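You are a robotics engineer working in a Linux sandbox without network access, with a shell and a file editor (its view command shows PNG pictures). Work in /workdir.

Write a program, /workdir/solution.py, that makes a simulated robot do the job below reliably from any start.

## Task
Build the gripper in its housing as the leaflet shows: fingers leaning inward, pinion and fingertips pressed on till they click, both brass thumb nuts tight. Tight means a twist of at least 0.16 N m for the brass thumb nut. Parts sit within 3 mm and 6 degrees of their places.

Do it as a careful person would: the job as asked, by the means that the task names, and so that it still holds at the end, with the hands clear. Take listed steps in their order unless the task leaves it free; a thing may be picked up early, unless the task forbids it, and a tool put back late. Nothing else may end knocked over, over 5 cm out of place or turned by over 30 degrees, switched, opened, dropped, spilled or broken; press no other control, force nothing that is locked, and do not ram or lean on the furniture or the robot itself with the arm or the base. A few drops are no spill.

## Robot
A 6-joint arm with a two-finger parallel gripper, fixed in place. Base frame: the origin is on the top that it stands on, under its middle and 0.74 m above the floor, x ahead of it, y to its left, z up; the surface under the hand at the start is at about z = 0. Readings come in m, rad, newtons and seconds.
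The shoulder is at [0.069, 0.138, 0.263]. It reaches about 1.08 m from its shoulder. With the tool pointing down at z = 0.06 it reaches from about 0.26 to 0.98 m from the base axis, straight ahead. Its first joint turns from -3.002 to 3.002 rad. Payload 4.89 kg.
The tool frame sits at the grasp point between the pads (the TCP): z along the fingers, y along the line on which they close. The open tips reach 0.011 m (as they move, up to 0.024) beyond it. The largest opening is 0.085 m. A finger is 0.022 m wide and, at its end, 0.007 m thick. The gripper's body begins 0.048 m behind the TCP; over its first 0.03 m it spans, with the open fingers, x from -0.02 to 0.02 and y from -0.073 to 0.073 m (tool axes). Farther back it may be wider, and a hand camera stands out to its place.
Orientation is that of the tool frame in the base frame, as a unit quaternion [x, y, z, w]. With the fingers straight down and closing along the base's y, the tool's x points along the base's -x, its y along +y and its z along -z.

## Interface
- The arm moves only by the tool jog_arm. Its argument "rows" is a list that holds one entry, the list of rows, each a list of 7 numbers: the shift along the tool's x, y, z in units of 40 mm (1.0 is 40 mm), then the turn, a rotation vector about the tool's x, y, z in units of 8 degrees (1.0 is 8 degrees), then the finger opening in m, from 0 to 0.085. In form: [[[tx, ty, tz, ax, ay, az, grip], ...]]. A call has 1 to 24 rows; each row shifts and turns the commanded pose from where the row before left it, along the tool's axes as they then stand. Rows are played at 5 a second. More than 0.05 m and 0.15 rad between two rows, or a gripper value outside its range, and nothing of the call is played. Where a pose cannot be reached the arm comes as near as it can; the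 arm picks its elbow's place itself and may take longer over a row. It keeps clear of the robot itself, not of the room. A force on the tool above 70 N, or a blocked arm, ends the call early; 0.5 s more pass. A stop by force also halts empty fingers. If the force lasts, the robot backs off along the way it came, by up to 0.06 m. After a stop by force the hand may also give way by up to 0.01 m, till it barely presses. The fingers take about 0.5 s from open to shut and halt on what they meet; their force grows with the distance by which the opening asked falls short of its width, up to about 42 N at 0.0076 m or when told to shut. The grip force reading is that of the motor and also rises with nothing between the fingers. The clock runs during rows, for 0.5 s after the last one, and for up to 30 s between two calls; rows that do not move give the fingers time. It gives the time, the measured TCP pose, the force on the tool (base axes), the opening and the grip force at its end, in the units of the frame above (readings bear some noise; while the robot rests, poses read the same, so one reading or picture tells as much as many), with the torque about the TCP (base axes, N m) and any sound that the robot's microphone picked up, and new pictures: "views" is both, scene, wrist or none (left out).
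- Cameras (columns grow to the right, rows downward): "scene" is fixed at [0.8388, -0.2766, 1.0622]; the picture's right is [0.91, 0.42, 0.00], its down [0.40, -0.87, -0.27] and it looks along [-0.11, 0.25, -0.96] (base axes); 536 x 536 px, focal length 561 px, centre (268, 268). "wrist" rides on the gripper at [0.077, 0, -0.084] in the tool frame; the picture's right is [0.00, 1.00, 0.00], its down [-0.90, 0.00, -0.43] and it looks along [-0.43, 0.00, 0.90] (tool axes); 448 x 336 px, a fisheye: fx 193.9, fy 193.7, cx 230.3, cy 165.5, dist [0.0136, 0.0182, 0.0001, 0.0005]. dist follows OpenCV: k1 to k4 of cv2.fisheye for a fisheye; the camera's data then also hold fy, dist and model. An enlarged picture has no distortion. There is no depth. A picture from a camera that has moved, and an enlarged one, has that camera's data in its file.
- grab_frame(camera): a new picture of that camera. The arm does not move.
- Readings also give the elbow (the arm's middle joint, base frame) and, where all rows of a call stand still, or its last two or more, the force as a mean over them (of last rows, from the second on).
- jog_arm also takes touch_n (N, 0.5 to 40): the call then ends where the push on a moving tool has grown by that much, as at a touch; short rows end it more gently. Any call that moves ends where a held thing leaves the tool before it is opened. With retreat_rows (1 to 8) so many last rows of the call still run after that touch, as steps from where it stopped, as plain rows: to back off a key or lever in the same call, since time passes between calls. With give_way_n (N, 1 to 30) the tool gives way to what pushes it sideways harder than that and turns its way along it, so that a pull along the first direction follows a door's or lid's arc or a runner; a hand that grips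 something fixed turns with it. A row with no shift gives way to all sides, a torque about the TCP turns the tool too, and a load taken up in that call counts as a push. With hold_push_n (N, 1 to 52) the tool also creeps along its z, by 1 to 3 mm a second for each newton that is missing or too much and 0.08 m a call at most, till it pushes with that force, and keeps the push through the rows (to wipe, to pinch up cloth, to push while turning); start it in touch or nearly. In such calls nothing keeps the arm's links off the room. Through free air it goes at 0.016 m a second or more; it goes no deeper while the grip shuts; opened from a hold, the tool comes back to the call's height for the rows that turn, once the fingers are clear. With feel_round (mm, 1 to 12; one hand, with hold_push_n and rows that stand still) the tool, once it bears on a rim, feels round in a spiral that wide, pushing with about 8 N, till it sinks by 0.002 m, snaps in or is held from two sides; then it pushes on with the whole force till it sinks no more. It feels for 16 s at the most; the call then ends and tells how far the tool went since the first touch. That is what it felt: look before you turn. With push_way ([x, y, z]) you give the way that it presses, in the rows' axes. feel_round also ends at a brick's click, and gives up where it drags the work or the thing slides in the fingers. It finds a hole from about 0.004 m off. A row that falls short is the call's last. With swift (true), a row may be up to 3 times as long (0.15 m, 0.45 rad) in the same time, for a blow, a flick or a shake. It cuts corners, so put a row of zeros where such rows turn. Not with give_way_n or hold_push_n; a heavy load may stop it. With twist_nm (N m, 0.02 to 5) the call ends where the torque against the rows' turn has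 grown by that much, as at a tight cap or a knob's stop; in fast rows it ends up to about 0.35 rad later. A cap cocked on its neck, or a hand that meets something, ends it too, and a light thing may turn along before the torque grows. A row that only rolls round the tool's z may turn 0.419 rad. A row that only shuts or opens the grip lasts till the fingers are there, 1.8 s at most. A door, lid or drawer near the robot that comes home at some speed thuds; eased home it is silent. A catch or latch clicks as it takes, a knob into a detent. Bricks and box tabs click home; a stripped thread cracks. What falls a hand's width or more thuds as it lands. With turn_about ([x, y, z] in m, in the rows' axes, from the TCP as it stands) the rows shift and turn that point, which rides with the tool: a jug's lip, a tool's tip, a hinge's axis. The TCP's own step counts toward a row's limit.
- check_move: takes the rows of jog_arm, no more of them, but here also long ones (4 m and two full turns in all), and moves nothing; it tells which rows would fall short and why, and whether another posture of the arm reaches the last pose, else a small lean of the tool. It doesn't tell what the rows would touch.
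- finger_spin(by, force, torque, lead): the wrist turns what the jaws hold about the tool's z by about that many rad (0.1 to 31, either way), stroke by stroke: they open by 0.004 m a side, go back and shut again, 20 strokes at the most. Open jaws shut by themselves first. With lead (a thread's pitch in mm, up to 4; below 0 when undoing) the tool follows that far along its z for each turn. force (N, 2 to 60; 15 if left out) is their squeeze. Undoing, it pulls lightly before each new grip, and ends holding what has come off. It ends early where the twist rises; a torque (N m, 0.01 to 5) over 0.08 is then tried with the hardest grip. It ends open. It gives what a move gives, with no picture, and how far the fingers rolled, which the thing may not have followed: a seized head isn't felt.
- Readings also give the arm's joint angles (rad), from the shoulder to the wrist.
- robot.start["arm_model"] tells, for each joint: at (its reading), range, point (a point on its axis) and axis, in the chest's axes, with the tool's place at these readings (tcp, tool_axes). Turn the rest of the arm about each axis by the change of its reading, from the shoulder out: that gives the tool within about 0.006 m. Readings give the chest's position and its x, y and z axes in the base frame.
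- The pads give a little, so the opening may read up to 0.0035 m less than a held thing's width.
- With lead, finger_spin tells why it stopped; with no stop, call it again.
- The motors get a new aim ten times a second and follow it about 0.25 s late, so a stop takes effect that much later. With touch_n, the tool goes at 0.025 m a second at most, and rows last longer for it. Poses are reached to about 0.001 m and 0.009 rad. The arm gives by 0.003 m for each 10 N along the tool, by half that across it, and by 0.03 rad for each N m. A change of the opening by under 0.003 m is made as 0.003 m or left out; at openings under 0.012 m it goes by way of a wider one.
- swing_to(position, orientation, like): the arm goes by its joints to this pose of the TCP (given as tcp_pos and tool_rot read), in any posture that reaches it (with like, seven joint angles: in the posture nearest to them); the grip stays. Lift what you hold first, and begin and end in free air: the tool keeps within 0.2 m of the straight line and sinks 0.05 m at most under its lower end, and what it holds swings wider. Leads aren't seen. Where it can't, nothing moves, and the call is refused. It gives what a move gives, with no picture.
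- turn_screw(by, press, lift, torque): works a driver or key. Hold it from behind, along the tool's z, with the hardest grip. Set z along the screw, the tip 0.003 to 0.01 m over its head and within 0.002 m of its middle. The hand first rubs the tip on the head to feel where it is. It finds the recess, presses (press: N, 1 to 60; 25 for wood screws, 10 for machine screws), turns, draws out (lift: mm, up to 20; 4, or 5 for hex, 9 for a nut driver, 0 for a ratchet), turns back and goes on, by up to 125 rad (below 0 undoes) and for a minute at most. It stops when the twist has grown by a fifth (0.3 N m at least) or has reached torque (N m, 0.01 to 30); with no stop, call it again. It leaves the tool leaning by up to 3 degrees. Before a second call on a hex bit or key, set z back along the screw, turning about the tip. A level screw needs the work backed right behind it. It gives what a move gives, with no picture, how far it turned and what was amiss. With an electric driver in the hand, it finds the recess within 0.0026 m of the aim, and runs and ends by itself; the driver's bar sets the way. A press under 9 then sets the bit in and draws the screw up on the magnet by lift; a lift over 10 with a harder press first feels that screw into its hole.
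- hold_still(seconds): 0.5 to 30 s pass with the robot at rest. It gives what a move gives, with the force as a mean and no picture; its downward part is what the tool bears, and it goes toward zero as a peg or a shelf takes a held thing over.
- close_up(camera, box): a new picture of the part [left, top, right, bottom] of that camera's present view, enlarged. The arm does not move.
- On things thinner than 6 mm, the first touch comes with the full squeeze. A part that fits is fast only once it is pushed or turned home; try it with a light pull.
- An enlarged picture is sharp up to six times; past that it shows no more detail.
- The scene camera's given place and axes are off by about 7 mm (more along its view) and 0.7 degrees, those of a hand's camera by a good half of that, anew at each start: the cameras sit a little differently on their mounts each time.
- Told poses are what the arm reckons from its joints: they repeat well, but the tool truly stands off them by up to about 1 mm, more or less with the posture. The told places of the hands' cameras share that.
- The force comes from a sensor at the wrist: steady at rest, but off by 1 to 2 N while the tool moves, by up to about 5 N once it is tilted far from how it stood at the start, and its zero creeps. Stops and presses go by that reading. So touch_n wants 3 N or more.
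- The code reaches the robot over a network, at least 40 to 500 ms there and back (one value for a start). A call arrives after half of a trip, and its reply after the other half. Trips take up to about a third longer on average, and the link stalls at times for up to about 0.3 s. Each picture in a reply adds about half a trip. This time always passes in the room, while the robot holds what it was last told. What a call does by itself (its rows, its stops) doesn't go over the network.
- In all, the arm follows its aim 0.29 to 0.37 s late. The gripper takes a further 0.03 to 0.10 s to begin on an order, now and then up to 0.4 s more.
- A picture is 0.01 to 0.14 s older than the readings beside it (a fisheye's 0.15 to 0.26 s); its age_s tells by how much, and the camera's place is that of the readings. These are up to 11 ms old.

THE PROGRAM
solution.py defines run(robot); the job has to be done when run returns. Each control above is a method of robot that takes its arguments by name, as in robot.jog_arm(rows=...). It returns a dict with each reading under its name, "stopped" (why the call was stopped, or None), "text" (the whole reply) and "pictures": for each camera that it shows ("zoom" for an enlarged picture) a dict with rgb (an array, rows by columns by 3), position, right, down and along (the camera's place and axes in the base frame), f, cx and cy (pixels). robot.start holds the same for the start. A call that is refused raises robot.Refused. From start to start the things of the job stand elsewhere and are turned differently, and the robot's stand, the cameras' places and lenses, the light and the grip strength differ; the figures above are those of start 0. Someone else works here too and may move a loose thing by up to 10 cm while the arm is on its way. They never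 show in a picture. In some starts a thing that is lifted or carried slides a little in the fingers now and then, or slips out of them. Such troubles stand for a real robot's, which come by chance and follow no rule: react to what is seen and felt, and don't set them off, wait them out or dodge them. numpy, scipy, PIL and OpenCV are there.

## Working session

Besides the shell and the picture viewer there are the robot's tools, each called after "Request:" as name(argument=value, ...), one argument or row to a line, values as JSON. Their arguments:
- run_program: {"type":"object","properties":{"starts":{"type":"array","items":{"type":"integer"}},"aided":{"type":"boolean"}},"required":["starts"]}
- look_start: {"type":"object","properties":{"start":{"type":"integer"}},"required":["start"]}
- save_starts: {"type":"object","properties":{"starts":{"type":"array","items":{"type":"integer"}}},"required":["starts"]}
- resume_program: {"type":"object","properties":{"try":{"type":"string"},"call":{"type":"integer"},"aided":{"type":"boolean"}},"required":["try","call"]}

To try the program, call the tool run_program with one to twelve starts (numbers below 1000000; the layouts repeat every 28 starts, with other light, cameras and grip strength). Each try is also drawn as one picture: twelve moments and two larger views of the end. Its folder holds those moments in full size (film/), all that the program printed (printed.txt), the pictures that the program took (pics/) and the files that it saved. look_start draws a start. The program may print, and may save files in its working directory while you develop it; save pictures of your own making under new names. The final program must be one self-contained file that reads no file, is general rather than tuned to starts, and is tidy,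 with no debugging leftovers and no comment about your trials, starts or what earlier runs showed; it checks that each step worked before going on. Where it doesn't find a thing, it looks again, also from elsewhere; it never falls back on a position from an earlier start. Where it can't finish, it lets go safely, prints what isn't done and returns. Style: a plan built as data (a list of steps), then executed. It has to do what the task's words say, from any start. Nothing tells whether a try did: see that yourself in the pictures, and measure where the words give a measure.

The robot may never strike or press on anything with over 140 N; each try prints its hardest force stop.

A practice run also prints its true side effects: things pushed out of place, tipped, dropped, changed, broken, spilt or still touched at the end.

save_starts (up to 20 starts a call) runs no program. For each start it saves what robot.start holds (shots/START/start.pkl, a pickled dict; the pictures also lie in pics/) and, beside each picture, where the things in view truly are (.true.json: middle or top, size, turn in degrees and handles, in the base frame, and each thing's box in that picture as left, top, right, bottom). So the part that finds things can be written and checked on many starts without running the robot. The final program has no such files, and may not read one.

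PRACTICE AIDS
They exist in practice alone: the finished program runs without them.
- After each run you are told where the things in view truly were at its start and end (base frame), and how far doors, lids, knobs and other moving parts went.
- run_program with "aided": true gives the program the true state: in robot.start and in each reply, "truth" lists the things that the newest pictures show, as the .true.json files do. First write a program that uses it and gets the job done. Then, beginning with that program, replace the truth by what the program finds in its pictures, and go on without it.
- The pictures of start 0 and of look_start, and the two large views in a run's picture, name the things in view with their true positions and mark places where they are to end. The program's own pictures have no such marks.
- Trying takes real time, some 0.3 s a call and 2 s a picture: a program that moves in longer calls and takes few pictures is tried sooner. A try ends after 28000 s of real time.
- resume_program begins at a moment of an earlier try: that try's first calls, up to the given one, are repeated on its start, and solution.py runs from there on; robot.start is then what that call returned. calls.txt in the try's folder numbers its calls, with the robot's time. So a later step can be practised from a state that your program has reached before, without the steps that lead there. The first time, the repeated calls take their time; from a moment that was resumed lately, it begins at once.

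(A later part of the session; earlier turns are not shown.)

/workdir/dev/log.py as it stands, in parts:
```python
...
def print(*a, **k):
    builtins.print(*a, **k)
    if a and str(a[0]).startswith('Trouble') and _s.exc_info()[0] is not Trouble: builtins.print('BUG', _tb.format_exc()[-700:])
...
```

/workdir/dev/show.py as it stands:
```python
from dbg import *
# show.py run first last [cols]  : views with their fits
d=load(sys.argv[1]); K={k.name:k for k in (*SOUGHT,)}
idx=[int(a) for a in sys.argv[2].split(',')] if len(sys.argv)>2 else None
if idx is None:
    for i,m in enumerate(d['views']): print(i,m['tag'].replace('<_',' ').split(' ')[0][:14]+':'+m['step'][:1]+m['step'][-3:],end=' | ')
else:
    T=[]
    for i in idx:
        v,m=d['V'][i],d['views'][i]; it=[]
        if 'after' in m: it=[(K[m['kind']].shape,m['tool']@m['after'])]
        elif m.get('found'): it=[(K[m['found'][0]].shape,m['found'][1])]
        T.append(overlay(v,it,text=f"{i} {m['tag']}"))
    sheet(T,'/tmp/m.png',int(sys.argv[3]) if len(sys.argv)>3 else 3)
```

```bash
cd /workdir && cat > dev/racks.py <<'EOF'
import re,glob,sys
for f in sorted(glob.glob('/workdir/runs/0[2-9]*/full.txt')):
    run=f.split('/')[3]
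    if int(run[:3])<int(sys.argv[1]): continue
    step=None; out=[]; pin=''
    for l in open(f):
        if l.startswith('=='): step=l[3:].split(' call')[0]
        if step=='pinion' and 'measured' in l: pin=re.search(r'\[(.*?)\]',l)[1]
        if step and 'rack' in step:
            if 'lined' in l: out.append([step[:3],' '.join(re.search(r'\[(.*?)\]',l)[1].split()[i] for i in (0,1,5)),'seen '+' '.join(re.search(r'seen \[(.*?)\]',l)[1].split()[:2]),''])
            if 'feel_round' in l and out: out[-1][3]+='FEEL '
            if 'entered' in l and out: out[-1].append('ent '+' '.join(re.search(r'\[(.*?)\]',l)[1].split()[i] for i in (0,1,2,3)))
            if 'measured' in l and out: out[-1].append('meas '+' '.join(re.search(r'\[(.*?)\]',l)[1].split()[i] for i in (0,1,2,5)))
    if out: print(run,'pinion',' '.join(pin.split()[i] for i in (0,1,5)) if pin else '')
    for o in out: print('    ',' | '.join(o))
EOF
python dev/racks.py 28
```

```text
029_start30 pinion 0.46 -0.09 0.03
     fir | 0.24 -0.08 0.14 | seen 0.08 -0.21 |  | ent -0.36 -0.76 0.55 -0.35 | meas 0.37 0.5 0.13 -0.47
     sec | -0.09 0.03 -0.05 | seen -0.13 -0.46 |  | ent 0.29 0.47 0.3 -0.05 | meas -0.42 0.1 0.38 -0.22
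030_start28 pinion -0.45 0.27 0.09
     fir | 0.14 -0.25 0.03 | seen 0.07 0.3 |  | ent 1.05 -0.34 1.42 -0.02 | meas 0.84 0.63 0.45 -0.12
     sec | 0.06 -0.01 -0.07 | seen -0.09 0.45 |  | ent -0.29 0.19 0.66 -0.37 | meas 0.03 -0.61 0.17 0.03Traceback (most recent call last):
  File "/workdir/dev/racks.py", line 13, in <module>
    if 'measured' in l and out: out[-1].append('meas '+' '.join(re.search(r'\[(.*?)\]',l)[1].split()[i] for i in (0,1,2,5)))
                                                       ~~~~~~~~^^^^^^^^^^^^^^^^^^^^^^^^^^^^^^^^^^^^^^^^^^^^^^^^^^^^^^^^^^^^
  File "/workdir/dev/racks.py", line 13, in <genexpr>
    if 'measured' in l and out: out[-1].append('meas '+' '.join(re.search(r'\[(.*?)\]',l)[1].split()[i] for i in (0,1,2,5)))
                                                                ~~~~~~~~~~~~~~~~~~~~~~~~~^^^
TypeError: 'NoneType' object is not subscriptable
```

```bash
cd /workdir && sed -i "s/if 'measured' in l and out/if '   measured' in l and out/; s/step=='pinion' and 'measured' in l/step=='pinion' and '   measured' in l/" dev/racks.py && python dev/racks.py 30 | grep -v "^03[1-6]" | cut -c1-140; cd dev; timeout 100 python show.py 041_start63 51,65,80,81,85,117 3
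```

```text
030_start28 pinion -0.45 0.27 0.09
     fir | 0.14 -0.25 0.03 | seen 0.07 0.3 |  | ent 1.05 -0.34 1.42 -0.02 | meas 0.84 0.63 0.45 -0.12
     sec | 0.06 -0.01 -0.07 | seen -0.09 0.45 |  | ent -0.29 0.19 0.66 -0.37 | meas 0.03 -0.61 0.17 0.03
030_start39 pinion 0.31 0.64 -0.26
     fir | 0.15 -0.11 0.27 | seen 0.18 0.06 |  | ent 0.07 0.34 0.71 -0.05 | meas 0.99 0.12 0.32 -0.24
030_start45 pinion -0.12 0.01 -0.32
     fir | -0.16 0.17 -0.16 | seen 0.16 -0.5 |  | ent 0.35 0.34 0.27 -0.01 | meas -0.54 0.29 0.33 -0.24
     sec | -0.22 0.15 0.06 | seen 0.09 -0.11 |  | ent -0.35 0.38 0.98 -0.32 | meas -0.07 -0.05 0.59 -0.06
030_start51 pinion -0.22 0.4 -0.07
     fir | 0.16 -0.36 0.19 | seen 0.37 -0.04 |  | ent 0.13 -0.8 0.68 0. | meas -0.02 0.5 0.41 0.
     sec | -0.22 -0. 0.18 | seen -0.05 -0.42 |  | ent 0.06 0.24 0.81 -0.02 | meas -0.36 -0.35 0.11 0.08
     fir | -0.34 0.26 0.02 | seen 0.47 0.06 |  | ent -0.16 0.42 0.42 -0.16 | meas 0.84 -0.38 0.34 0.05
     sec | -0.3 -0.09 -0.03 | seen 0.52 0.13 |  | ent 0.72 0.23 0.97 -0.07 | meas -0.44 -0.53 0.39 0.08
     fir | -0.38 -0.06 0.13 | seen 0.21 -0.43 | FEEL  | ent 1.02 -1.03 0.76 0.29 | meas 1.31 -0.21 0.47 -0.11
     sec | 0.21 0.11 -0.08 | seen -0.23 -0.69 |  | ent 0.58 0.76 0.61 -0.34 | meas 0.33 -0.36 0.27 -0.16
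037_start57 pinion -0.41 0.29 -0.25
     fir | -0.15 -0.26 0.25 | seen 0.04 -1.15 |  | ent -0.26 0.29 -0.28 -0.06 | meas 0.71 0.04 0.52 -0.04
     sec | -0.13 -0.08 0.12 | seen -0.26 -0.34 |  | ent -0.04 -0.58 1.03 -0.17 | meas -1.11 -0.4 0.39 -0.1
037_start59 pinion 0.62 0.22 -2.1
     fir | -0.06 -0.47 0.18 | seen 0.23 0.37 |  | ent 0.36 0.58 0.9 -0.03 | meas -0.31 0.66 0.52 -0.43
     sec | -0.68 -0.33 -0.11 | seen 0.08 0.33 | FEEL  | ent 0.22 0. 0.61 0.64 | meas -0.31 0.16 0.51 -0.29
037_start60 pinion 0.37 0.52 0.16
     fir | -0.47 0.17 0.09 | seen -0.72 0.39 |  | ent -1.06 -0.77 -0.21 -0.26 | meas -0.36 -0.36 -0.07 0.06
     sec | 0.31 0.44 -0.19 | seen -0.34 0.2 |  | ent 0.21 0.42 -0.38 0.15 | meas -0.81 -0.29 -0.08 0.56
037_start61 pinion -0.69 0.23 -0.05
     fir | -0.4 0.2 -0.05 | seen 0.13 -0.09 | FEEL  | ent -0.36 0.44 -0.62 -0.76 | meas 0.5 0.13 -0.69 -0.08
     sec | -0.16 0.12 -0.08 | seen 0.04 -0.27 | FEEL  | ent -0.1 -0.02 -0.13 -0.17 | meas -1.01 -0.42 -0.2 -0.12
038_start62 pinion -0.57 0.06 -0.15
     fir | -0.46 -0.26 -0.05 | seen 0.08 0.39 |  | ent -0.11 -0.31 0.11 0.53 | meas 0.87 0.35 0.23 -0.22
     sec | -0.24 0.34 -0.14 | seen -0.17 -0.42 | FEEL  | ent 1.92 2.35 0.24 0.06 | meas 1.33 2.36 0.61 -2.27 | meas -0.58 0.04 0.52 -0.44
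038_start63 pinion 0.08 -0.61 0.2
     fir | -0.23 0.37 -0.02 | seen -0.09 0.39 |  | ent -0.41 -0.86 0.14 -0.27 | meas -0.14 -0.05 0.3 0.04
     sec | -0.04 0.05 -0.13 | seen -0.46 0.33 |  | ent -0.04 0.29 0.27 -0.14 | meas -0.44 -0.55 -0.07 0.06
038_start65 pinion 0.43 0.25 -0.48
     fir | 0.3 0.22 -0.09 | seen 0. -0.1 |  | ent 0.48 0.44 -0.66 -0.22 | meas 0.76 -0.25 0.07 -0.09
     sec | 0.12 0. 0.25 | seen 0.42 -0.45 |  | ent -0.57 -0.4 0.69 -0. | meas -1.12 0.33 0.03 -0.22
038_start66 pinion 0.65 -0.13 -0.32
     fir | 0.17 -0.13 0.3 | seen -0.29 0.57 | FEEL  | ent 1.58 -1.54 0.41 0.23 | meas 1.13 -0.13 0.29 -0.01
     sec | -0.05 0.12 -0.18 | seen -0.46 0.55 |  | ent 0.1 0.45 0.68 -0.24 | meas -0.04 -0.58 -0.08 0.51
041_start63 pinion -0.05 -0.69 0.26
     fir | -0.19 -0.06 0.37 | seen 0.09 0.79 |  | ent -0.1 -0.85 0.64 -0.12 | meas 0.39 0.38 0.26 -0.14
     sec | -0.11 -0.32 0.24 | seen -0.43 0.39 | FEEL  | ent -0.85 0.06 1.35 -3.63 | meas -1.32 -2.01 5.76 0.92
     sec | 0.12 -0.24 -0.09 | seen -0.45 0.55 | FEEL  | ent -0. 0.89 1.26 -4.42 | meas -0.29 -0.37 3.81 0.31
     sec | 0. 0.05 -0.06 | seen -0.67 0.45 | FEEL  | ent 1.34 0.39 -0.68 0.16 | meas 0.66 -0.56 0.17 0.25
```

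View /tmp/m.png

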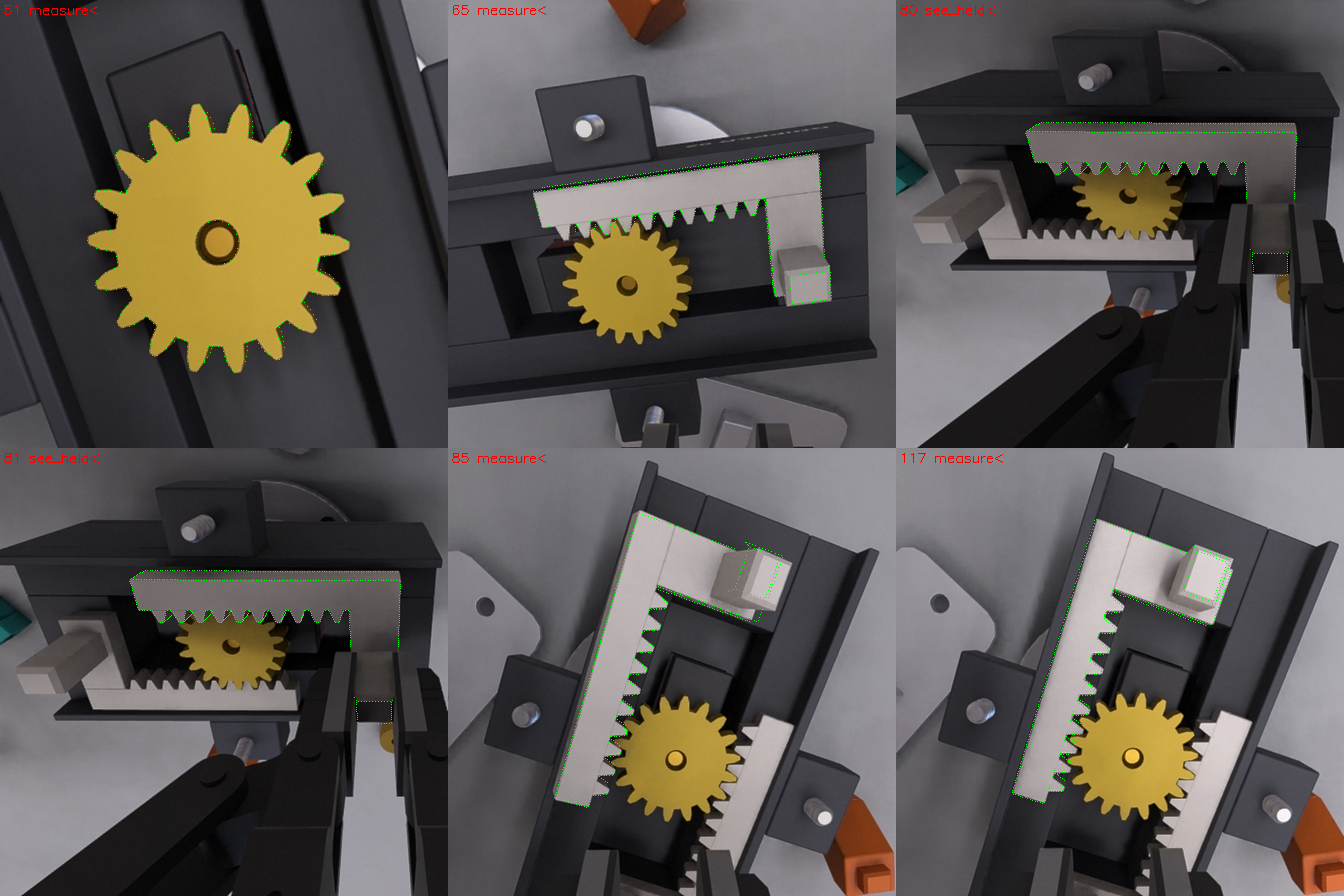

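```bash
cd /workdir && cat build.sh && wc -l src/*.py
```

```text
#!/bin/bash
cd /workdir; cat src/[0-9]*.py > dev/sol.py
if [ -n "$1" ]; then cat dev/sol.py "$@" > solution.py; else cp dev/sol.py solution.py; fi
    91 src/00_head.py
   215 src/10_shapes.py
   117 src/20_kinds.py
   420 src/30_vision.py
    98 src/40_body.py
    89 src/50_arm.py
   142 src/60_room.py
   232 src/65_grips.py
   263 src/70_bench.py
    32 src/75_plan.py
   366 src/80_work.py
    28 src/90_run.py
  2093 total
```

```bash
cd /workdir && cat src/75_plan.py src/80_work.py src/90_run.py
```

```text
# ---------------------------------------------------------------- the plan

@dataclass
class Step:
    """One part to put in. Places are in millimetres and degrees, in the housing's frame."""

    name: str
    kind: Kind
    at: tuple
    yaw: float
    depth: float                    # how high over its place it can first meet something
    fixing: str = "lay"             # lay, click or screw
    rests: float = 0                # how high over its place it rests until it is fixed
    meets: str = None               # the earlier step whose part it has to line up with
    meets_at: tuple = (0, 0, 0)     # and where, in its own frame


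PLAN = [
    Step("servo", SERVO, (0, 0, 32.2), 0, 14.5),
    Step("pinion", PINION, (0, 0, 70.3), 0, 6, "click", 1.3, "servo"),
    Step("first rack", RACK, (-53, 0, 70.1), 0, 10, meets="pinion", meets_at=(53, -18, 0)),
    Step("second rack", RACK, (53, 0, 70.1), 180, 10, meets="pinion", meets_at=(53, -18, 0)),
    Step("cover plate", COVER, (0, 0, 80), 0, 12.5),
    Step("first thumb nut", NUT, (0, 46, 85), 0, 7.7, "screw", 5.7),
    Step("second thumb nut", NUT, (0, -46, 85), 0, 7.7, "screw", 5.7),
    Step("first finger", FINGER, (-53, 0, 78.1), 0, 24.5, meets="first rack"),
    Step("second finger", FINGER, (53, 0, 78.1), 180, 24.5, meets="second rack"),
    Step("first fingertip", TIP, (-43, 0, 134), 0, 8.5, "click", 3.2, "first finger"),
    Step("second fingertip", TIP, (43, 0, 134), 0, 8.5, "click", 3.2, "second finger"),
]


# ---------------------------------------------------------------- handling the parts

SQUEEZE = 8 * MM    # the opening asked falls short of the width by this much
PITCH = 1 * MM      # of the studs' thread
TIGHT = 0.25        # N m, well over the least that counts as tight

# How far a pose may be off in a fit: three shifts and three turns.
NEARLY_KNOWN = (MM, MM, MM, 0.1 * DEG, 0.1 * DEG, 0.3 * DEG)
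ABOUT_TO_TAKE = (3 * MM, 3 * MM, 0.5 * MM, 1e-5, 1e-5, 5 * DEG)
HELD = (0.5 * MM, 0.2 * MM, 0.5 * MM, 0.03 * DEG, 0.05 * DEG, 0.2 * DEG)
SLID = (0.5 * MM, 0.2 * MM, 3 * MM, 0.03 * DEG, 3 * DEG, 0.2 * DEG)
PUT_IN = (2 * MM, 2 * MM, 2 * MM, 0.1 * DEG, 0.1 * DEG, 2 * DEG)
ASKEW = (4 * MM, 4 * MM, 4 * MM, 5 * DEG, 5 * DEG, 5 * DEG)


def pose_in_hand(view, shape, known, tool):
    """The pose of a held part: the known one, unless the picture speaks clearly for a slide, likeliest downward."""
    options = [(1, known), (1, fit_pose(shape, [view], known, HELD, MM, tool, MM))]
    downward = tool @ frame(turn=np.arctan2(-tool[2, 0], -tool[2, 2]) * EY)
    for x, z in product((0, -2.5 * MM, 2.5 * MM), np.arange(-2.5, 11, 2.5) * MM):
        pose = fit_pose(shape, [view], frame(downward[:3, :3] @ (x, 0, z)) @ known, SLID, 1.5 * MM, downward, MM)
        options.append(((0.55 if x else 0.65) - 6 * apart(pose, known)[0], pose))
    return max(options, key=lambda option: option[0] * support(view, shape, option[1]))[1]


class Hand:
    """Takes parts, carries them and sets them down."""

    def __init__(self, bench):
        self.bench, self.arm = bench, bench.arm
        self.grip = None

    @property
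    def carried(self):
        """The held part, with its pose in the base frame."""
        return Thing(self.bench.held.kind, self.arm.tool @ self.bench.held.pose)

    def tool_for(self, pose):
        return pose @ inv(self.bench.held.pose)

    def is_holding(self):
        return -4 * MM < self.arm.gap - self.grip.width < 2.5 * MM

    def fetch(self, thing, view, seat):
        """Take a part so that it can go on its seat, first moving it to a better place if need be."""
        bench, kind = self.bench, thing.kind
        for _ in range(7):
            grip, way = next_move(thing, seat, bench.room(but=thing))
            with bench.attempting(grip.tool_for(thing.pose)):
                self.take(thing, grip, view)
            if way is None:
                return
            with bench.attempting(self.tool_for(way.pose)):
                left = self.set_down(way)
            thing, view = bench.find(kind, left)
        raise Trouble(f"the {kind.name} does not come to lie handy")

    def take(self, thing, grip, top_view):
        bench, arm, kind = self.bench, self.arm, thing.kind
        arm.opening, self.grip = grip.wide, grip
        bench.travel(raised(grip.tool_for(thing.pose), HOVER))
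        view = arm.wrist_view(thing.middle, kind.shape.radius + 0.012).among(bench.bodies(but=thing))
        poses = [fit_pose(kind.shape, views, thing.pose, ABOUT_TO_TAKE, reach * MM)
                 for views, reach in (([top_view, view], 1.5), ([view], 1.5), ([view], 3))]
        pose = max(poses, key=lambda pose: support(view, kind.shape, pose) + 0.15 * (pose is poses[0]))
        if support(view, kind.shape, pose) < 0.35:
            raise Trouble(f"the {kind.name} is not where it was")
        if arm.move(grip.tool_for(pose), rest=1, touch_n=8):
            raise Trouble(f"the hand met something on its way to the {kind.name}")
        arm.set_fingers(max(0, grip.width - SQUEEZE))
        if not -2 * MM < arm.gap - grip.width < 1.5 * MM:
            raise Trouble(f"the fingers did not close on the {kind.name} as they should")
        bench.loose.remove(thing)
        bench.barred.clear()
        hold = grip.hold.copy()
        hold[[0, 2], 3] = (inv(arm.tool) @ pose)[[0, 2], 3]
        bench.held = Thing(kind, hold)
        if arm.move(*bench.room().way_up(arm.tool, arm.gap, bench.held), rest=1):
            raise Trouble(f"the {kind.name} did not come up")
        self.see_held()

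    def see_held(self):
        """Learn from a picture how the part lies in the fingers, also if it has slid."""
        arm, held, shape = self.arm, self.bench.held, self.bench.held.kind.shape
        if not self.is_holding():
            raise Trouble(f"the {held.kind.name} has left the fingers")
        view = arm.wrist_view(self.carried.middle, shape.radius + 0.01).among(self.bench.fixed_bodies())
        pose = pose_in_hand(view, shape, self.carried.pose, arm.tool)
        held.pose, held.support = inv(arm.tool) @ pose, support(view, shape, pose)
        if held.support < 0.3:
            raise Trouble(f"it is not clear how the {held.kind.name} lies in the fingers")

    def let_go(self, opening):
        """Open the fingers; gives the part as it was left."""
        thing = self.carried
        self.arm.set_fingers(opening)
        self.bench.held = None
        return thing

    def set_down(self, way):
        """Set the held part on the table; gives it as a loose part."""
        bench, arm, kind = self.bench, self.arm, self.bench.held.kind
        pose, thing = way.pose, way.outcome(kind)
        bench.travel(self.tool_for(raised(pose, CRUISE)))
        bench.notice(arm.wrist_view(thing.middle, 0.08).among([self.carried.body]), LIKELY)
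        room = bench.room()
        if min(room.gap_to(*thing.body), room.gap_to(hand_solid(round(self.grip.wide / MM)), self.tool_for(pose))) < 0:
            raise Trouble(f"the spot for the {kind.name} is taken")
        bench.travel(self.tool_for(raised(pose, 0.025)))
        self.see_held()
        arm.move(self.tool_for(raised(pose, 8 * MM)), touch_n=5)
        arm.move(self.tool_for(raised(pose, -4 * MM)), step=2 * MM, touch_n=3)
        if self.carried.middle[2] - Thing(kind, pose).middle[2] > 6 * MM:
            raise Trouble(f"something is in the way of the {kind.name}")
        self.let_go(self.grip.wide)
        bench.loose.append(thing)
        arm.rise(HOVER)
        return thing

    def put_aside(self):
        """Set the held part down on a free spot."""
        bench, kind, room = self.bench, self.bench.held.kind, self.bench.room()
        grip = replace(self.grip, hold=bench.held.pose)
        spots = free_spots(room, self.carried.middle * (1, 1, 0), kind.shape.radius)
        way = best_way_down(kind, grip)
        way = way and next(places_for(way, grip, spots, room), None)
        if way is None:
            raise Trouble(f"there is no place to set the {kind.name} down")
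        with bench.attempting(self.tool_for(way.pose)):
            self.set_down(way)

    def recover(self):
        """After a mishap: get clear, and be rid of what is held, or look where it may have fallen."""
        bench, arm = self.bench, self.arm
        arm.follow([], rest=2)
        lost = bench.held and not self.is_holding() and self.carried
        if lost:
            bench.fallen.add(lost.kind)
            bench.held = None
        if not bench.held and self.grip:
            arm.set_fingers(max(arm.opening, self.grip.loose))
        if arm.tool[2, 3] < bench.table + 0.2:
            arm.move(within_reach(raised(arm.tool, HOVER)), touch_n=15)
        if lost:
            bench.look_over(np.r_[lost.middle[:2], bench.table])
        elif bench.held:
            self.put_aside()

    def withdraw(self):
        """End with empty fingers, high over the work; what is still held is first lowered till it bears."""
        arm = self.arm
        with suppress(Trouble):
            if self.bench.held:
                arm.rise(self.bench.table - arm.tool[2, 3], touch_n=4)
                self.let_go(self.grip.wide)
            arm.move(within_reach(raised(arm.tool, max(0, 0.3 - arm.tool[2, 3]))))


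class Builder:
    """Carries out the steps of the plan."""

    def __init__(self, bench):
        self.bench, self.arm, self.hand = bench, bench.arm, Hand(bench)
        self.done = {}          # for each step: where its part was meant to go, and the part
        self.misplaced = None   # a part that lies wrongly in the housing, and a picture of it

    def carry_out(self, step):
        bench, hand = self.bench, self.hand
        place = bench.housing.pose @ frame(np.multiply(step.at, MM), step.yaw * DEG * EZ)
        found, self.misplaced = self.misplaced or bench.find(step.kind), None
        hand.fetch(*found, place)
        _, twin = best_seat(step.kind, hand.grip, place, bench.room()) or (0, None)
        if twin is None:
            raise Trouble(f"the hand has no room to put the {step.name} in")
        seat = self.leeway(step, place) @ twin
        self.arm.clicked = False
        seen = self.enter(step, seat)
        if step.fixing == "screw":
            fixed = self.screw(self.height_over(seen))
        else:
            fixed = step.fixing == "lay" or self.press(seen)
        thing = hand.let_go(max(self.arm.gap, hand.grip.loose))
        thing.pose = seat if step.fixing == "screw" else seat @ inv(seen) @ thing.pose
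        self.confirm(step, thing, twin, fixed)

    def leeway(self, step, place):
        """The shift by which the part that this one has to meet lies off its own place."""
        if not step.meets:
            return np.eye(4)
        meant, other = self.done[step.meets]
        point = apply(place, np.multiply(step.meets_at, MM))
        return frame((apply(other.pose @ inv(meant), point) - point) * (1, 1, 0))

    def housing_shift(self, view, thing):
        """How far the housing seems to be off its known pose in a picture that also shows this part."""
        housing = self.bench.housing.pose
        view = view.among([other.body for other in (*self.bench.fitted, thing)])
        return fit_pose(HOUSING.shape, [view], housing, NEARLY_KNOWN, 1.5 * MM) @ inv(housing)

    def housing_view(self):
        return self.arm.wrist_view(apply(self.bench.housing.pose, (0, 0, 0.07)), 0.085)

    def height_over(self, seat):
        return self.hand.carried.pose[2, 3] - seat[2, 3]

    def line_up(self, step, seat):
        """Bring the held part to just over its seat; gives the seat as the camera sees it from there."""
        bench, arm, hand, corners = self.bench, self.arm, self.hand, step.kind.shape.corners
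        bench.travel(hand.tool_for(raised(seat, max(step.depth * MM, bench.table + RIM - seat[2, 3]) + 0.018)))
        for tries in range(5):
            hand.see_held()
            if tries < 2:
                seen = self.housing_shift(self.housing_view(), hand.carried) @ seat
            goal = raised(seen, (step.depth + 3) * MM)
            off = apply(hand.carried.pose, corners) - apply(goal, corners)
            if tries and norm(off[:, :2], axis=1).max() < (0.35 + 0.1 * tries) * MM:
                break
            tool = part_way(arm.tool, hand.tool_for(goal), 0.7 if tries and abs(off).max() < 1.5 * MM else 1)
            above = raised(tool, max(4 * MM, off[:, 2].mean()))
            if arm.move(above, above, tool, rest=2, touch_n=5):
                raise Trouble(f"the {step.name} met something over its place")
        return seen

    def enter(self, step, seat):
        """Lower the held part till it rests in its place; push a tight fit on, and feel round on a rim."""
        arm, hand = self.arm, self.hand
        caught = (step.rests + min(2.5, (step.depth - step.rests) / 2)) * MM
        for width in (2, 3.5):
            seen = self.line_up(step, seat)
            arm.move(hand.tool_for(raised(seen, -4 * MM)), step=2 * MM, touch_n=4)
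            pushes = [{}] * (step.fixing == "click") + [{"feel_round": width}]
            for push in pushes:
                if self.height_over(seen) > caught and not arm.clicked:
                    self.push(12, **push)
            if not hand.is_holding():
                raise Trouble(f"the {step.name} has left the fingers")
            if self.height_over(seen) < caught + 0.8 * MM or arm.clicked:
                return seen
            arm.rise(0.012)
        raise Trouble(f"the {step.name} does not go in")

    def push(self, *forces, **feeling):
        """Push along the tool with these forces in turn, till something clicks; then ease off."""
        arm = self.arm
        for force in forces:
            if not arm.clicked:
                arm.follow([], rest=3, hold_push_n=force, **feeling)
        arm.follow([], rest=3, hold_push_n=2)

    def press(self, seat):
        """Push the held part till it clicks, and take back what the push has shifted it sideways."""
        arm = self.arm
        if not arm.clicked:
            self.push(10, 14, 18, 22, 25)
        off = (self.hand.carried.pose - seat)[:3, 3] * (1, 1, 0)
        if arm.clicked and norm(off) > 0.8 * MM:
            arm.move(frame(-off) @ arm.tool, rest=2, touch_n=8)
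        return arm.clicked

    def press_from_above(self, thing):
        """Push on top of a part with shut fingers till it clicks."""
        arm, shape = self.arm, thing.kind.shape
        top = apply(thing.pose, shape.corners[:, 2].max() * EZ)
        tool = rolled(top + finger_reach(0) * EZ, -EZ, roll_of(arm.tool))
        arm.opening = 0
        self.bench.travel(raised(tool, 0.02))
        arm.move(raised(tool, -4 * MM), step=3 * MM, touch_n=4)
        self.push(15, 25, 35)
        return arm.clicked

    def screw(self, height):
        """Turn the nut between the fingers down its stud, by about this height; tells whether it came tight."""
        arm = self.arm
        level = arm.tool[2, 3]
        lowest = level - max(height, 0) - 1.5 * MM
        while level > lowest + 0.1 * MM:
            by = min(31, 2 * np.pi * (level - lowest) / PITCH)
            reply = arm.call("finger_spin", by=by, force=20, torque=TIGHT, lead=PITCH / MM)
            arm.aim, arm.opening = arm.tool, arm.gap
            if reply["stopped"]:
                return "twist" in reply["stopped"]
            level -= max(reply["fingers rolled"], 1) / (2 * np.pi) * PITCH
            if abs(level - arm.tool[2, 3]) > 0.7 * MM:
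                arm.rise(level - arm.tool[2, 3], rest=1)
        return False

    def regrip(self, thing):
        """Bring the open fingers round a part in the housing again, as they held it before."""
        bench, arm, grip = self.bench, self.arm, self.hand.grip
        arm.opening = grip.loose
        bench.travel(raised(grip.tool_for(thing.pose), 0.025))
        if arm.move(grip.tool_for(thing.pose), rest=1, touch_n=8):
            raise Trouble(f"the hand met something on its way back to the {thing.kind.name}")

    def screw_on(self, thing, place):
        """Go back to a nut that is on its stud, and turn it further."""
        self.regrip(thing)
        return self.screw(thing.pose[2, 3] - place[2, 3])

    def shift(self, thing, place):
        """Go back to a part that is in but off to one side, and slide it to its place."""
        arm, grip = self.arm, self.hand.grip
        self.regrip(thing)
        arm.set_fingers(grip.width - SQUEEZE)
        arm.move(grip.tool_for(raised(place, (thing.pose - place)[2, 3])), rest=2, touch_n=10)
        arm.set_fingers(grip.loose)
        thing.pose = arm.tool @ grip.hold

    def measure(self, thing):
        """Draw back from a part in the housing and look at it from two sides; gives the picture from above."""
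        bench, arm, shape = self.bench, self.arm, thing.kind.shape
        arm.rise(0.03, rest=2)
        bench.loose.append(thing)
        views = []
        for from_above in (False, True):
            if from_above:
                bench.face(apply(thing.pose, shape.skin[::8]), 0.17, but=thing)
            shift = self.housing_shift(self.housing_view(), thing)
            view = arm.wrist_view(thing.middle, shape.radius + 0.01)
            views.append(view.moved(inv(shift)).among(bench.fixed_bodies()))
        bench.loose.remove(thing)

        def borne_out(pose):
            return np.mean([support(view, shape, pose) for view in views])

        poses = [fit_pose(shape, views, raised(thing.pose, up * MM), PUT_IN, 1.5 * MM) for up in (0, 3)]
        if max(map(borne_out, poses)) < 0.45:
            poses += [fit_pose(shape, views, raised(thing.pose, up * MM), ASKEW, 5 * MM) for up in (0, 5, 10)]
        thing.pose = max(poses, key=borne_out)
        thing.support = borne_out(thing.pose)
        return views[-1]

    def confirm(self, step, thing, place, fixed):
        """Check that the part sits in its place and is fixed, and see to what lacks; else have it taken out."""
        bench, pressed = self.bench, False
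        for remedies_left in (3, 2, 1, 0):
            view = self.measure(thing)
            if thing.support < 0.3 and not self.arm.clicked:
                bench.fallen.add(step.kind)
                raise Trouble(f"the {step.name} is not to be seen in the housing")
            off = inv(place) @ thing.pose
            aside, turned = norm(off[:2, 3]), tilt_of(off) if step.kind.fold > 2 else norm(turn_of(off))
            in_line = aside < (1.8 if remedies_left > 1 else 2.7) * MM and turned < 4 * DEG
            if fixed and (in_line and off[2, 3] < 2 * MM or self.arm.clicked and not remedies_left):
                bench.fitted.append(thing)
                self.done[step.name] = place, thing
                return
            bench.loose.append(thing)
            astray = aside > 5 * MM or turned > 8 * DEG or off[2, 3] > (step.rests + 2) * MM
            if not remedies_left or astray and not self.arm.clicked or pressed:
                break
            with suppress(Trouble):
                if not in_line:
                    self.shift(thing, place)
                elif step.fixing == "screw":
                    fixed = self.screw_on(thing, place)
                elif step.fixing == "click":
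                    fixed = self.press_from_above(thing)
                    pressed = not fixed and off[2, 3] < 0.7 * step.rests * MM
            bench.loose.remove(thing)
        if not astray:
            thing.suppose_facing(-EZ)
        self.misplaced = thing, view
        raise Trouble(f"the {step.name} does not sit right")


# ---------------------------------------------------------------- the job

MISHAPS = (Trouble, ValueError, IndexError, cv2.error)    # the others come of pictures with nothing to go by


def persist(action, recover, attempts):
    """Do something, recovering from trouble between the attempts; the last trouble is passed on."""
    for attempts_left in reversed(range(attempts)):
        try:
            return action()
        except MISHAPS as trouble:
            print(f"Trouble: {trouble}.")
            recover()
            if not attempts_left:
                raise


def run(robot):
    bench = Bench(Arm(robot))
    builder = Builder(bench)
    try:
        persist(bench.get_to_know, lambda: None, 2)
        for step in PLAN:
            persist(lambda: builder.carry_out(step), lambda: persist(builder.hand.recover, lambda: None, 3), 6)
            print(f"The {step.name} is in.")
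    except MISHAPS:
        print("Not done:", ", ".join(step.name for step in PLAN if step.name not in builder.done))
    builder.hand.withdraw()
```

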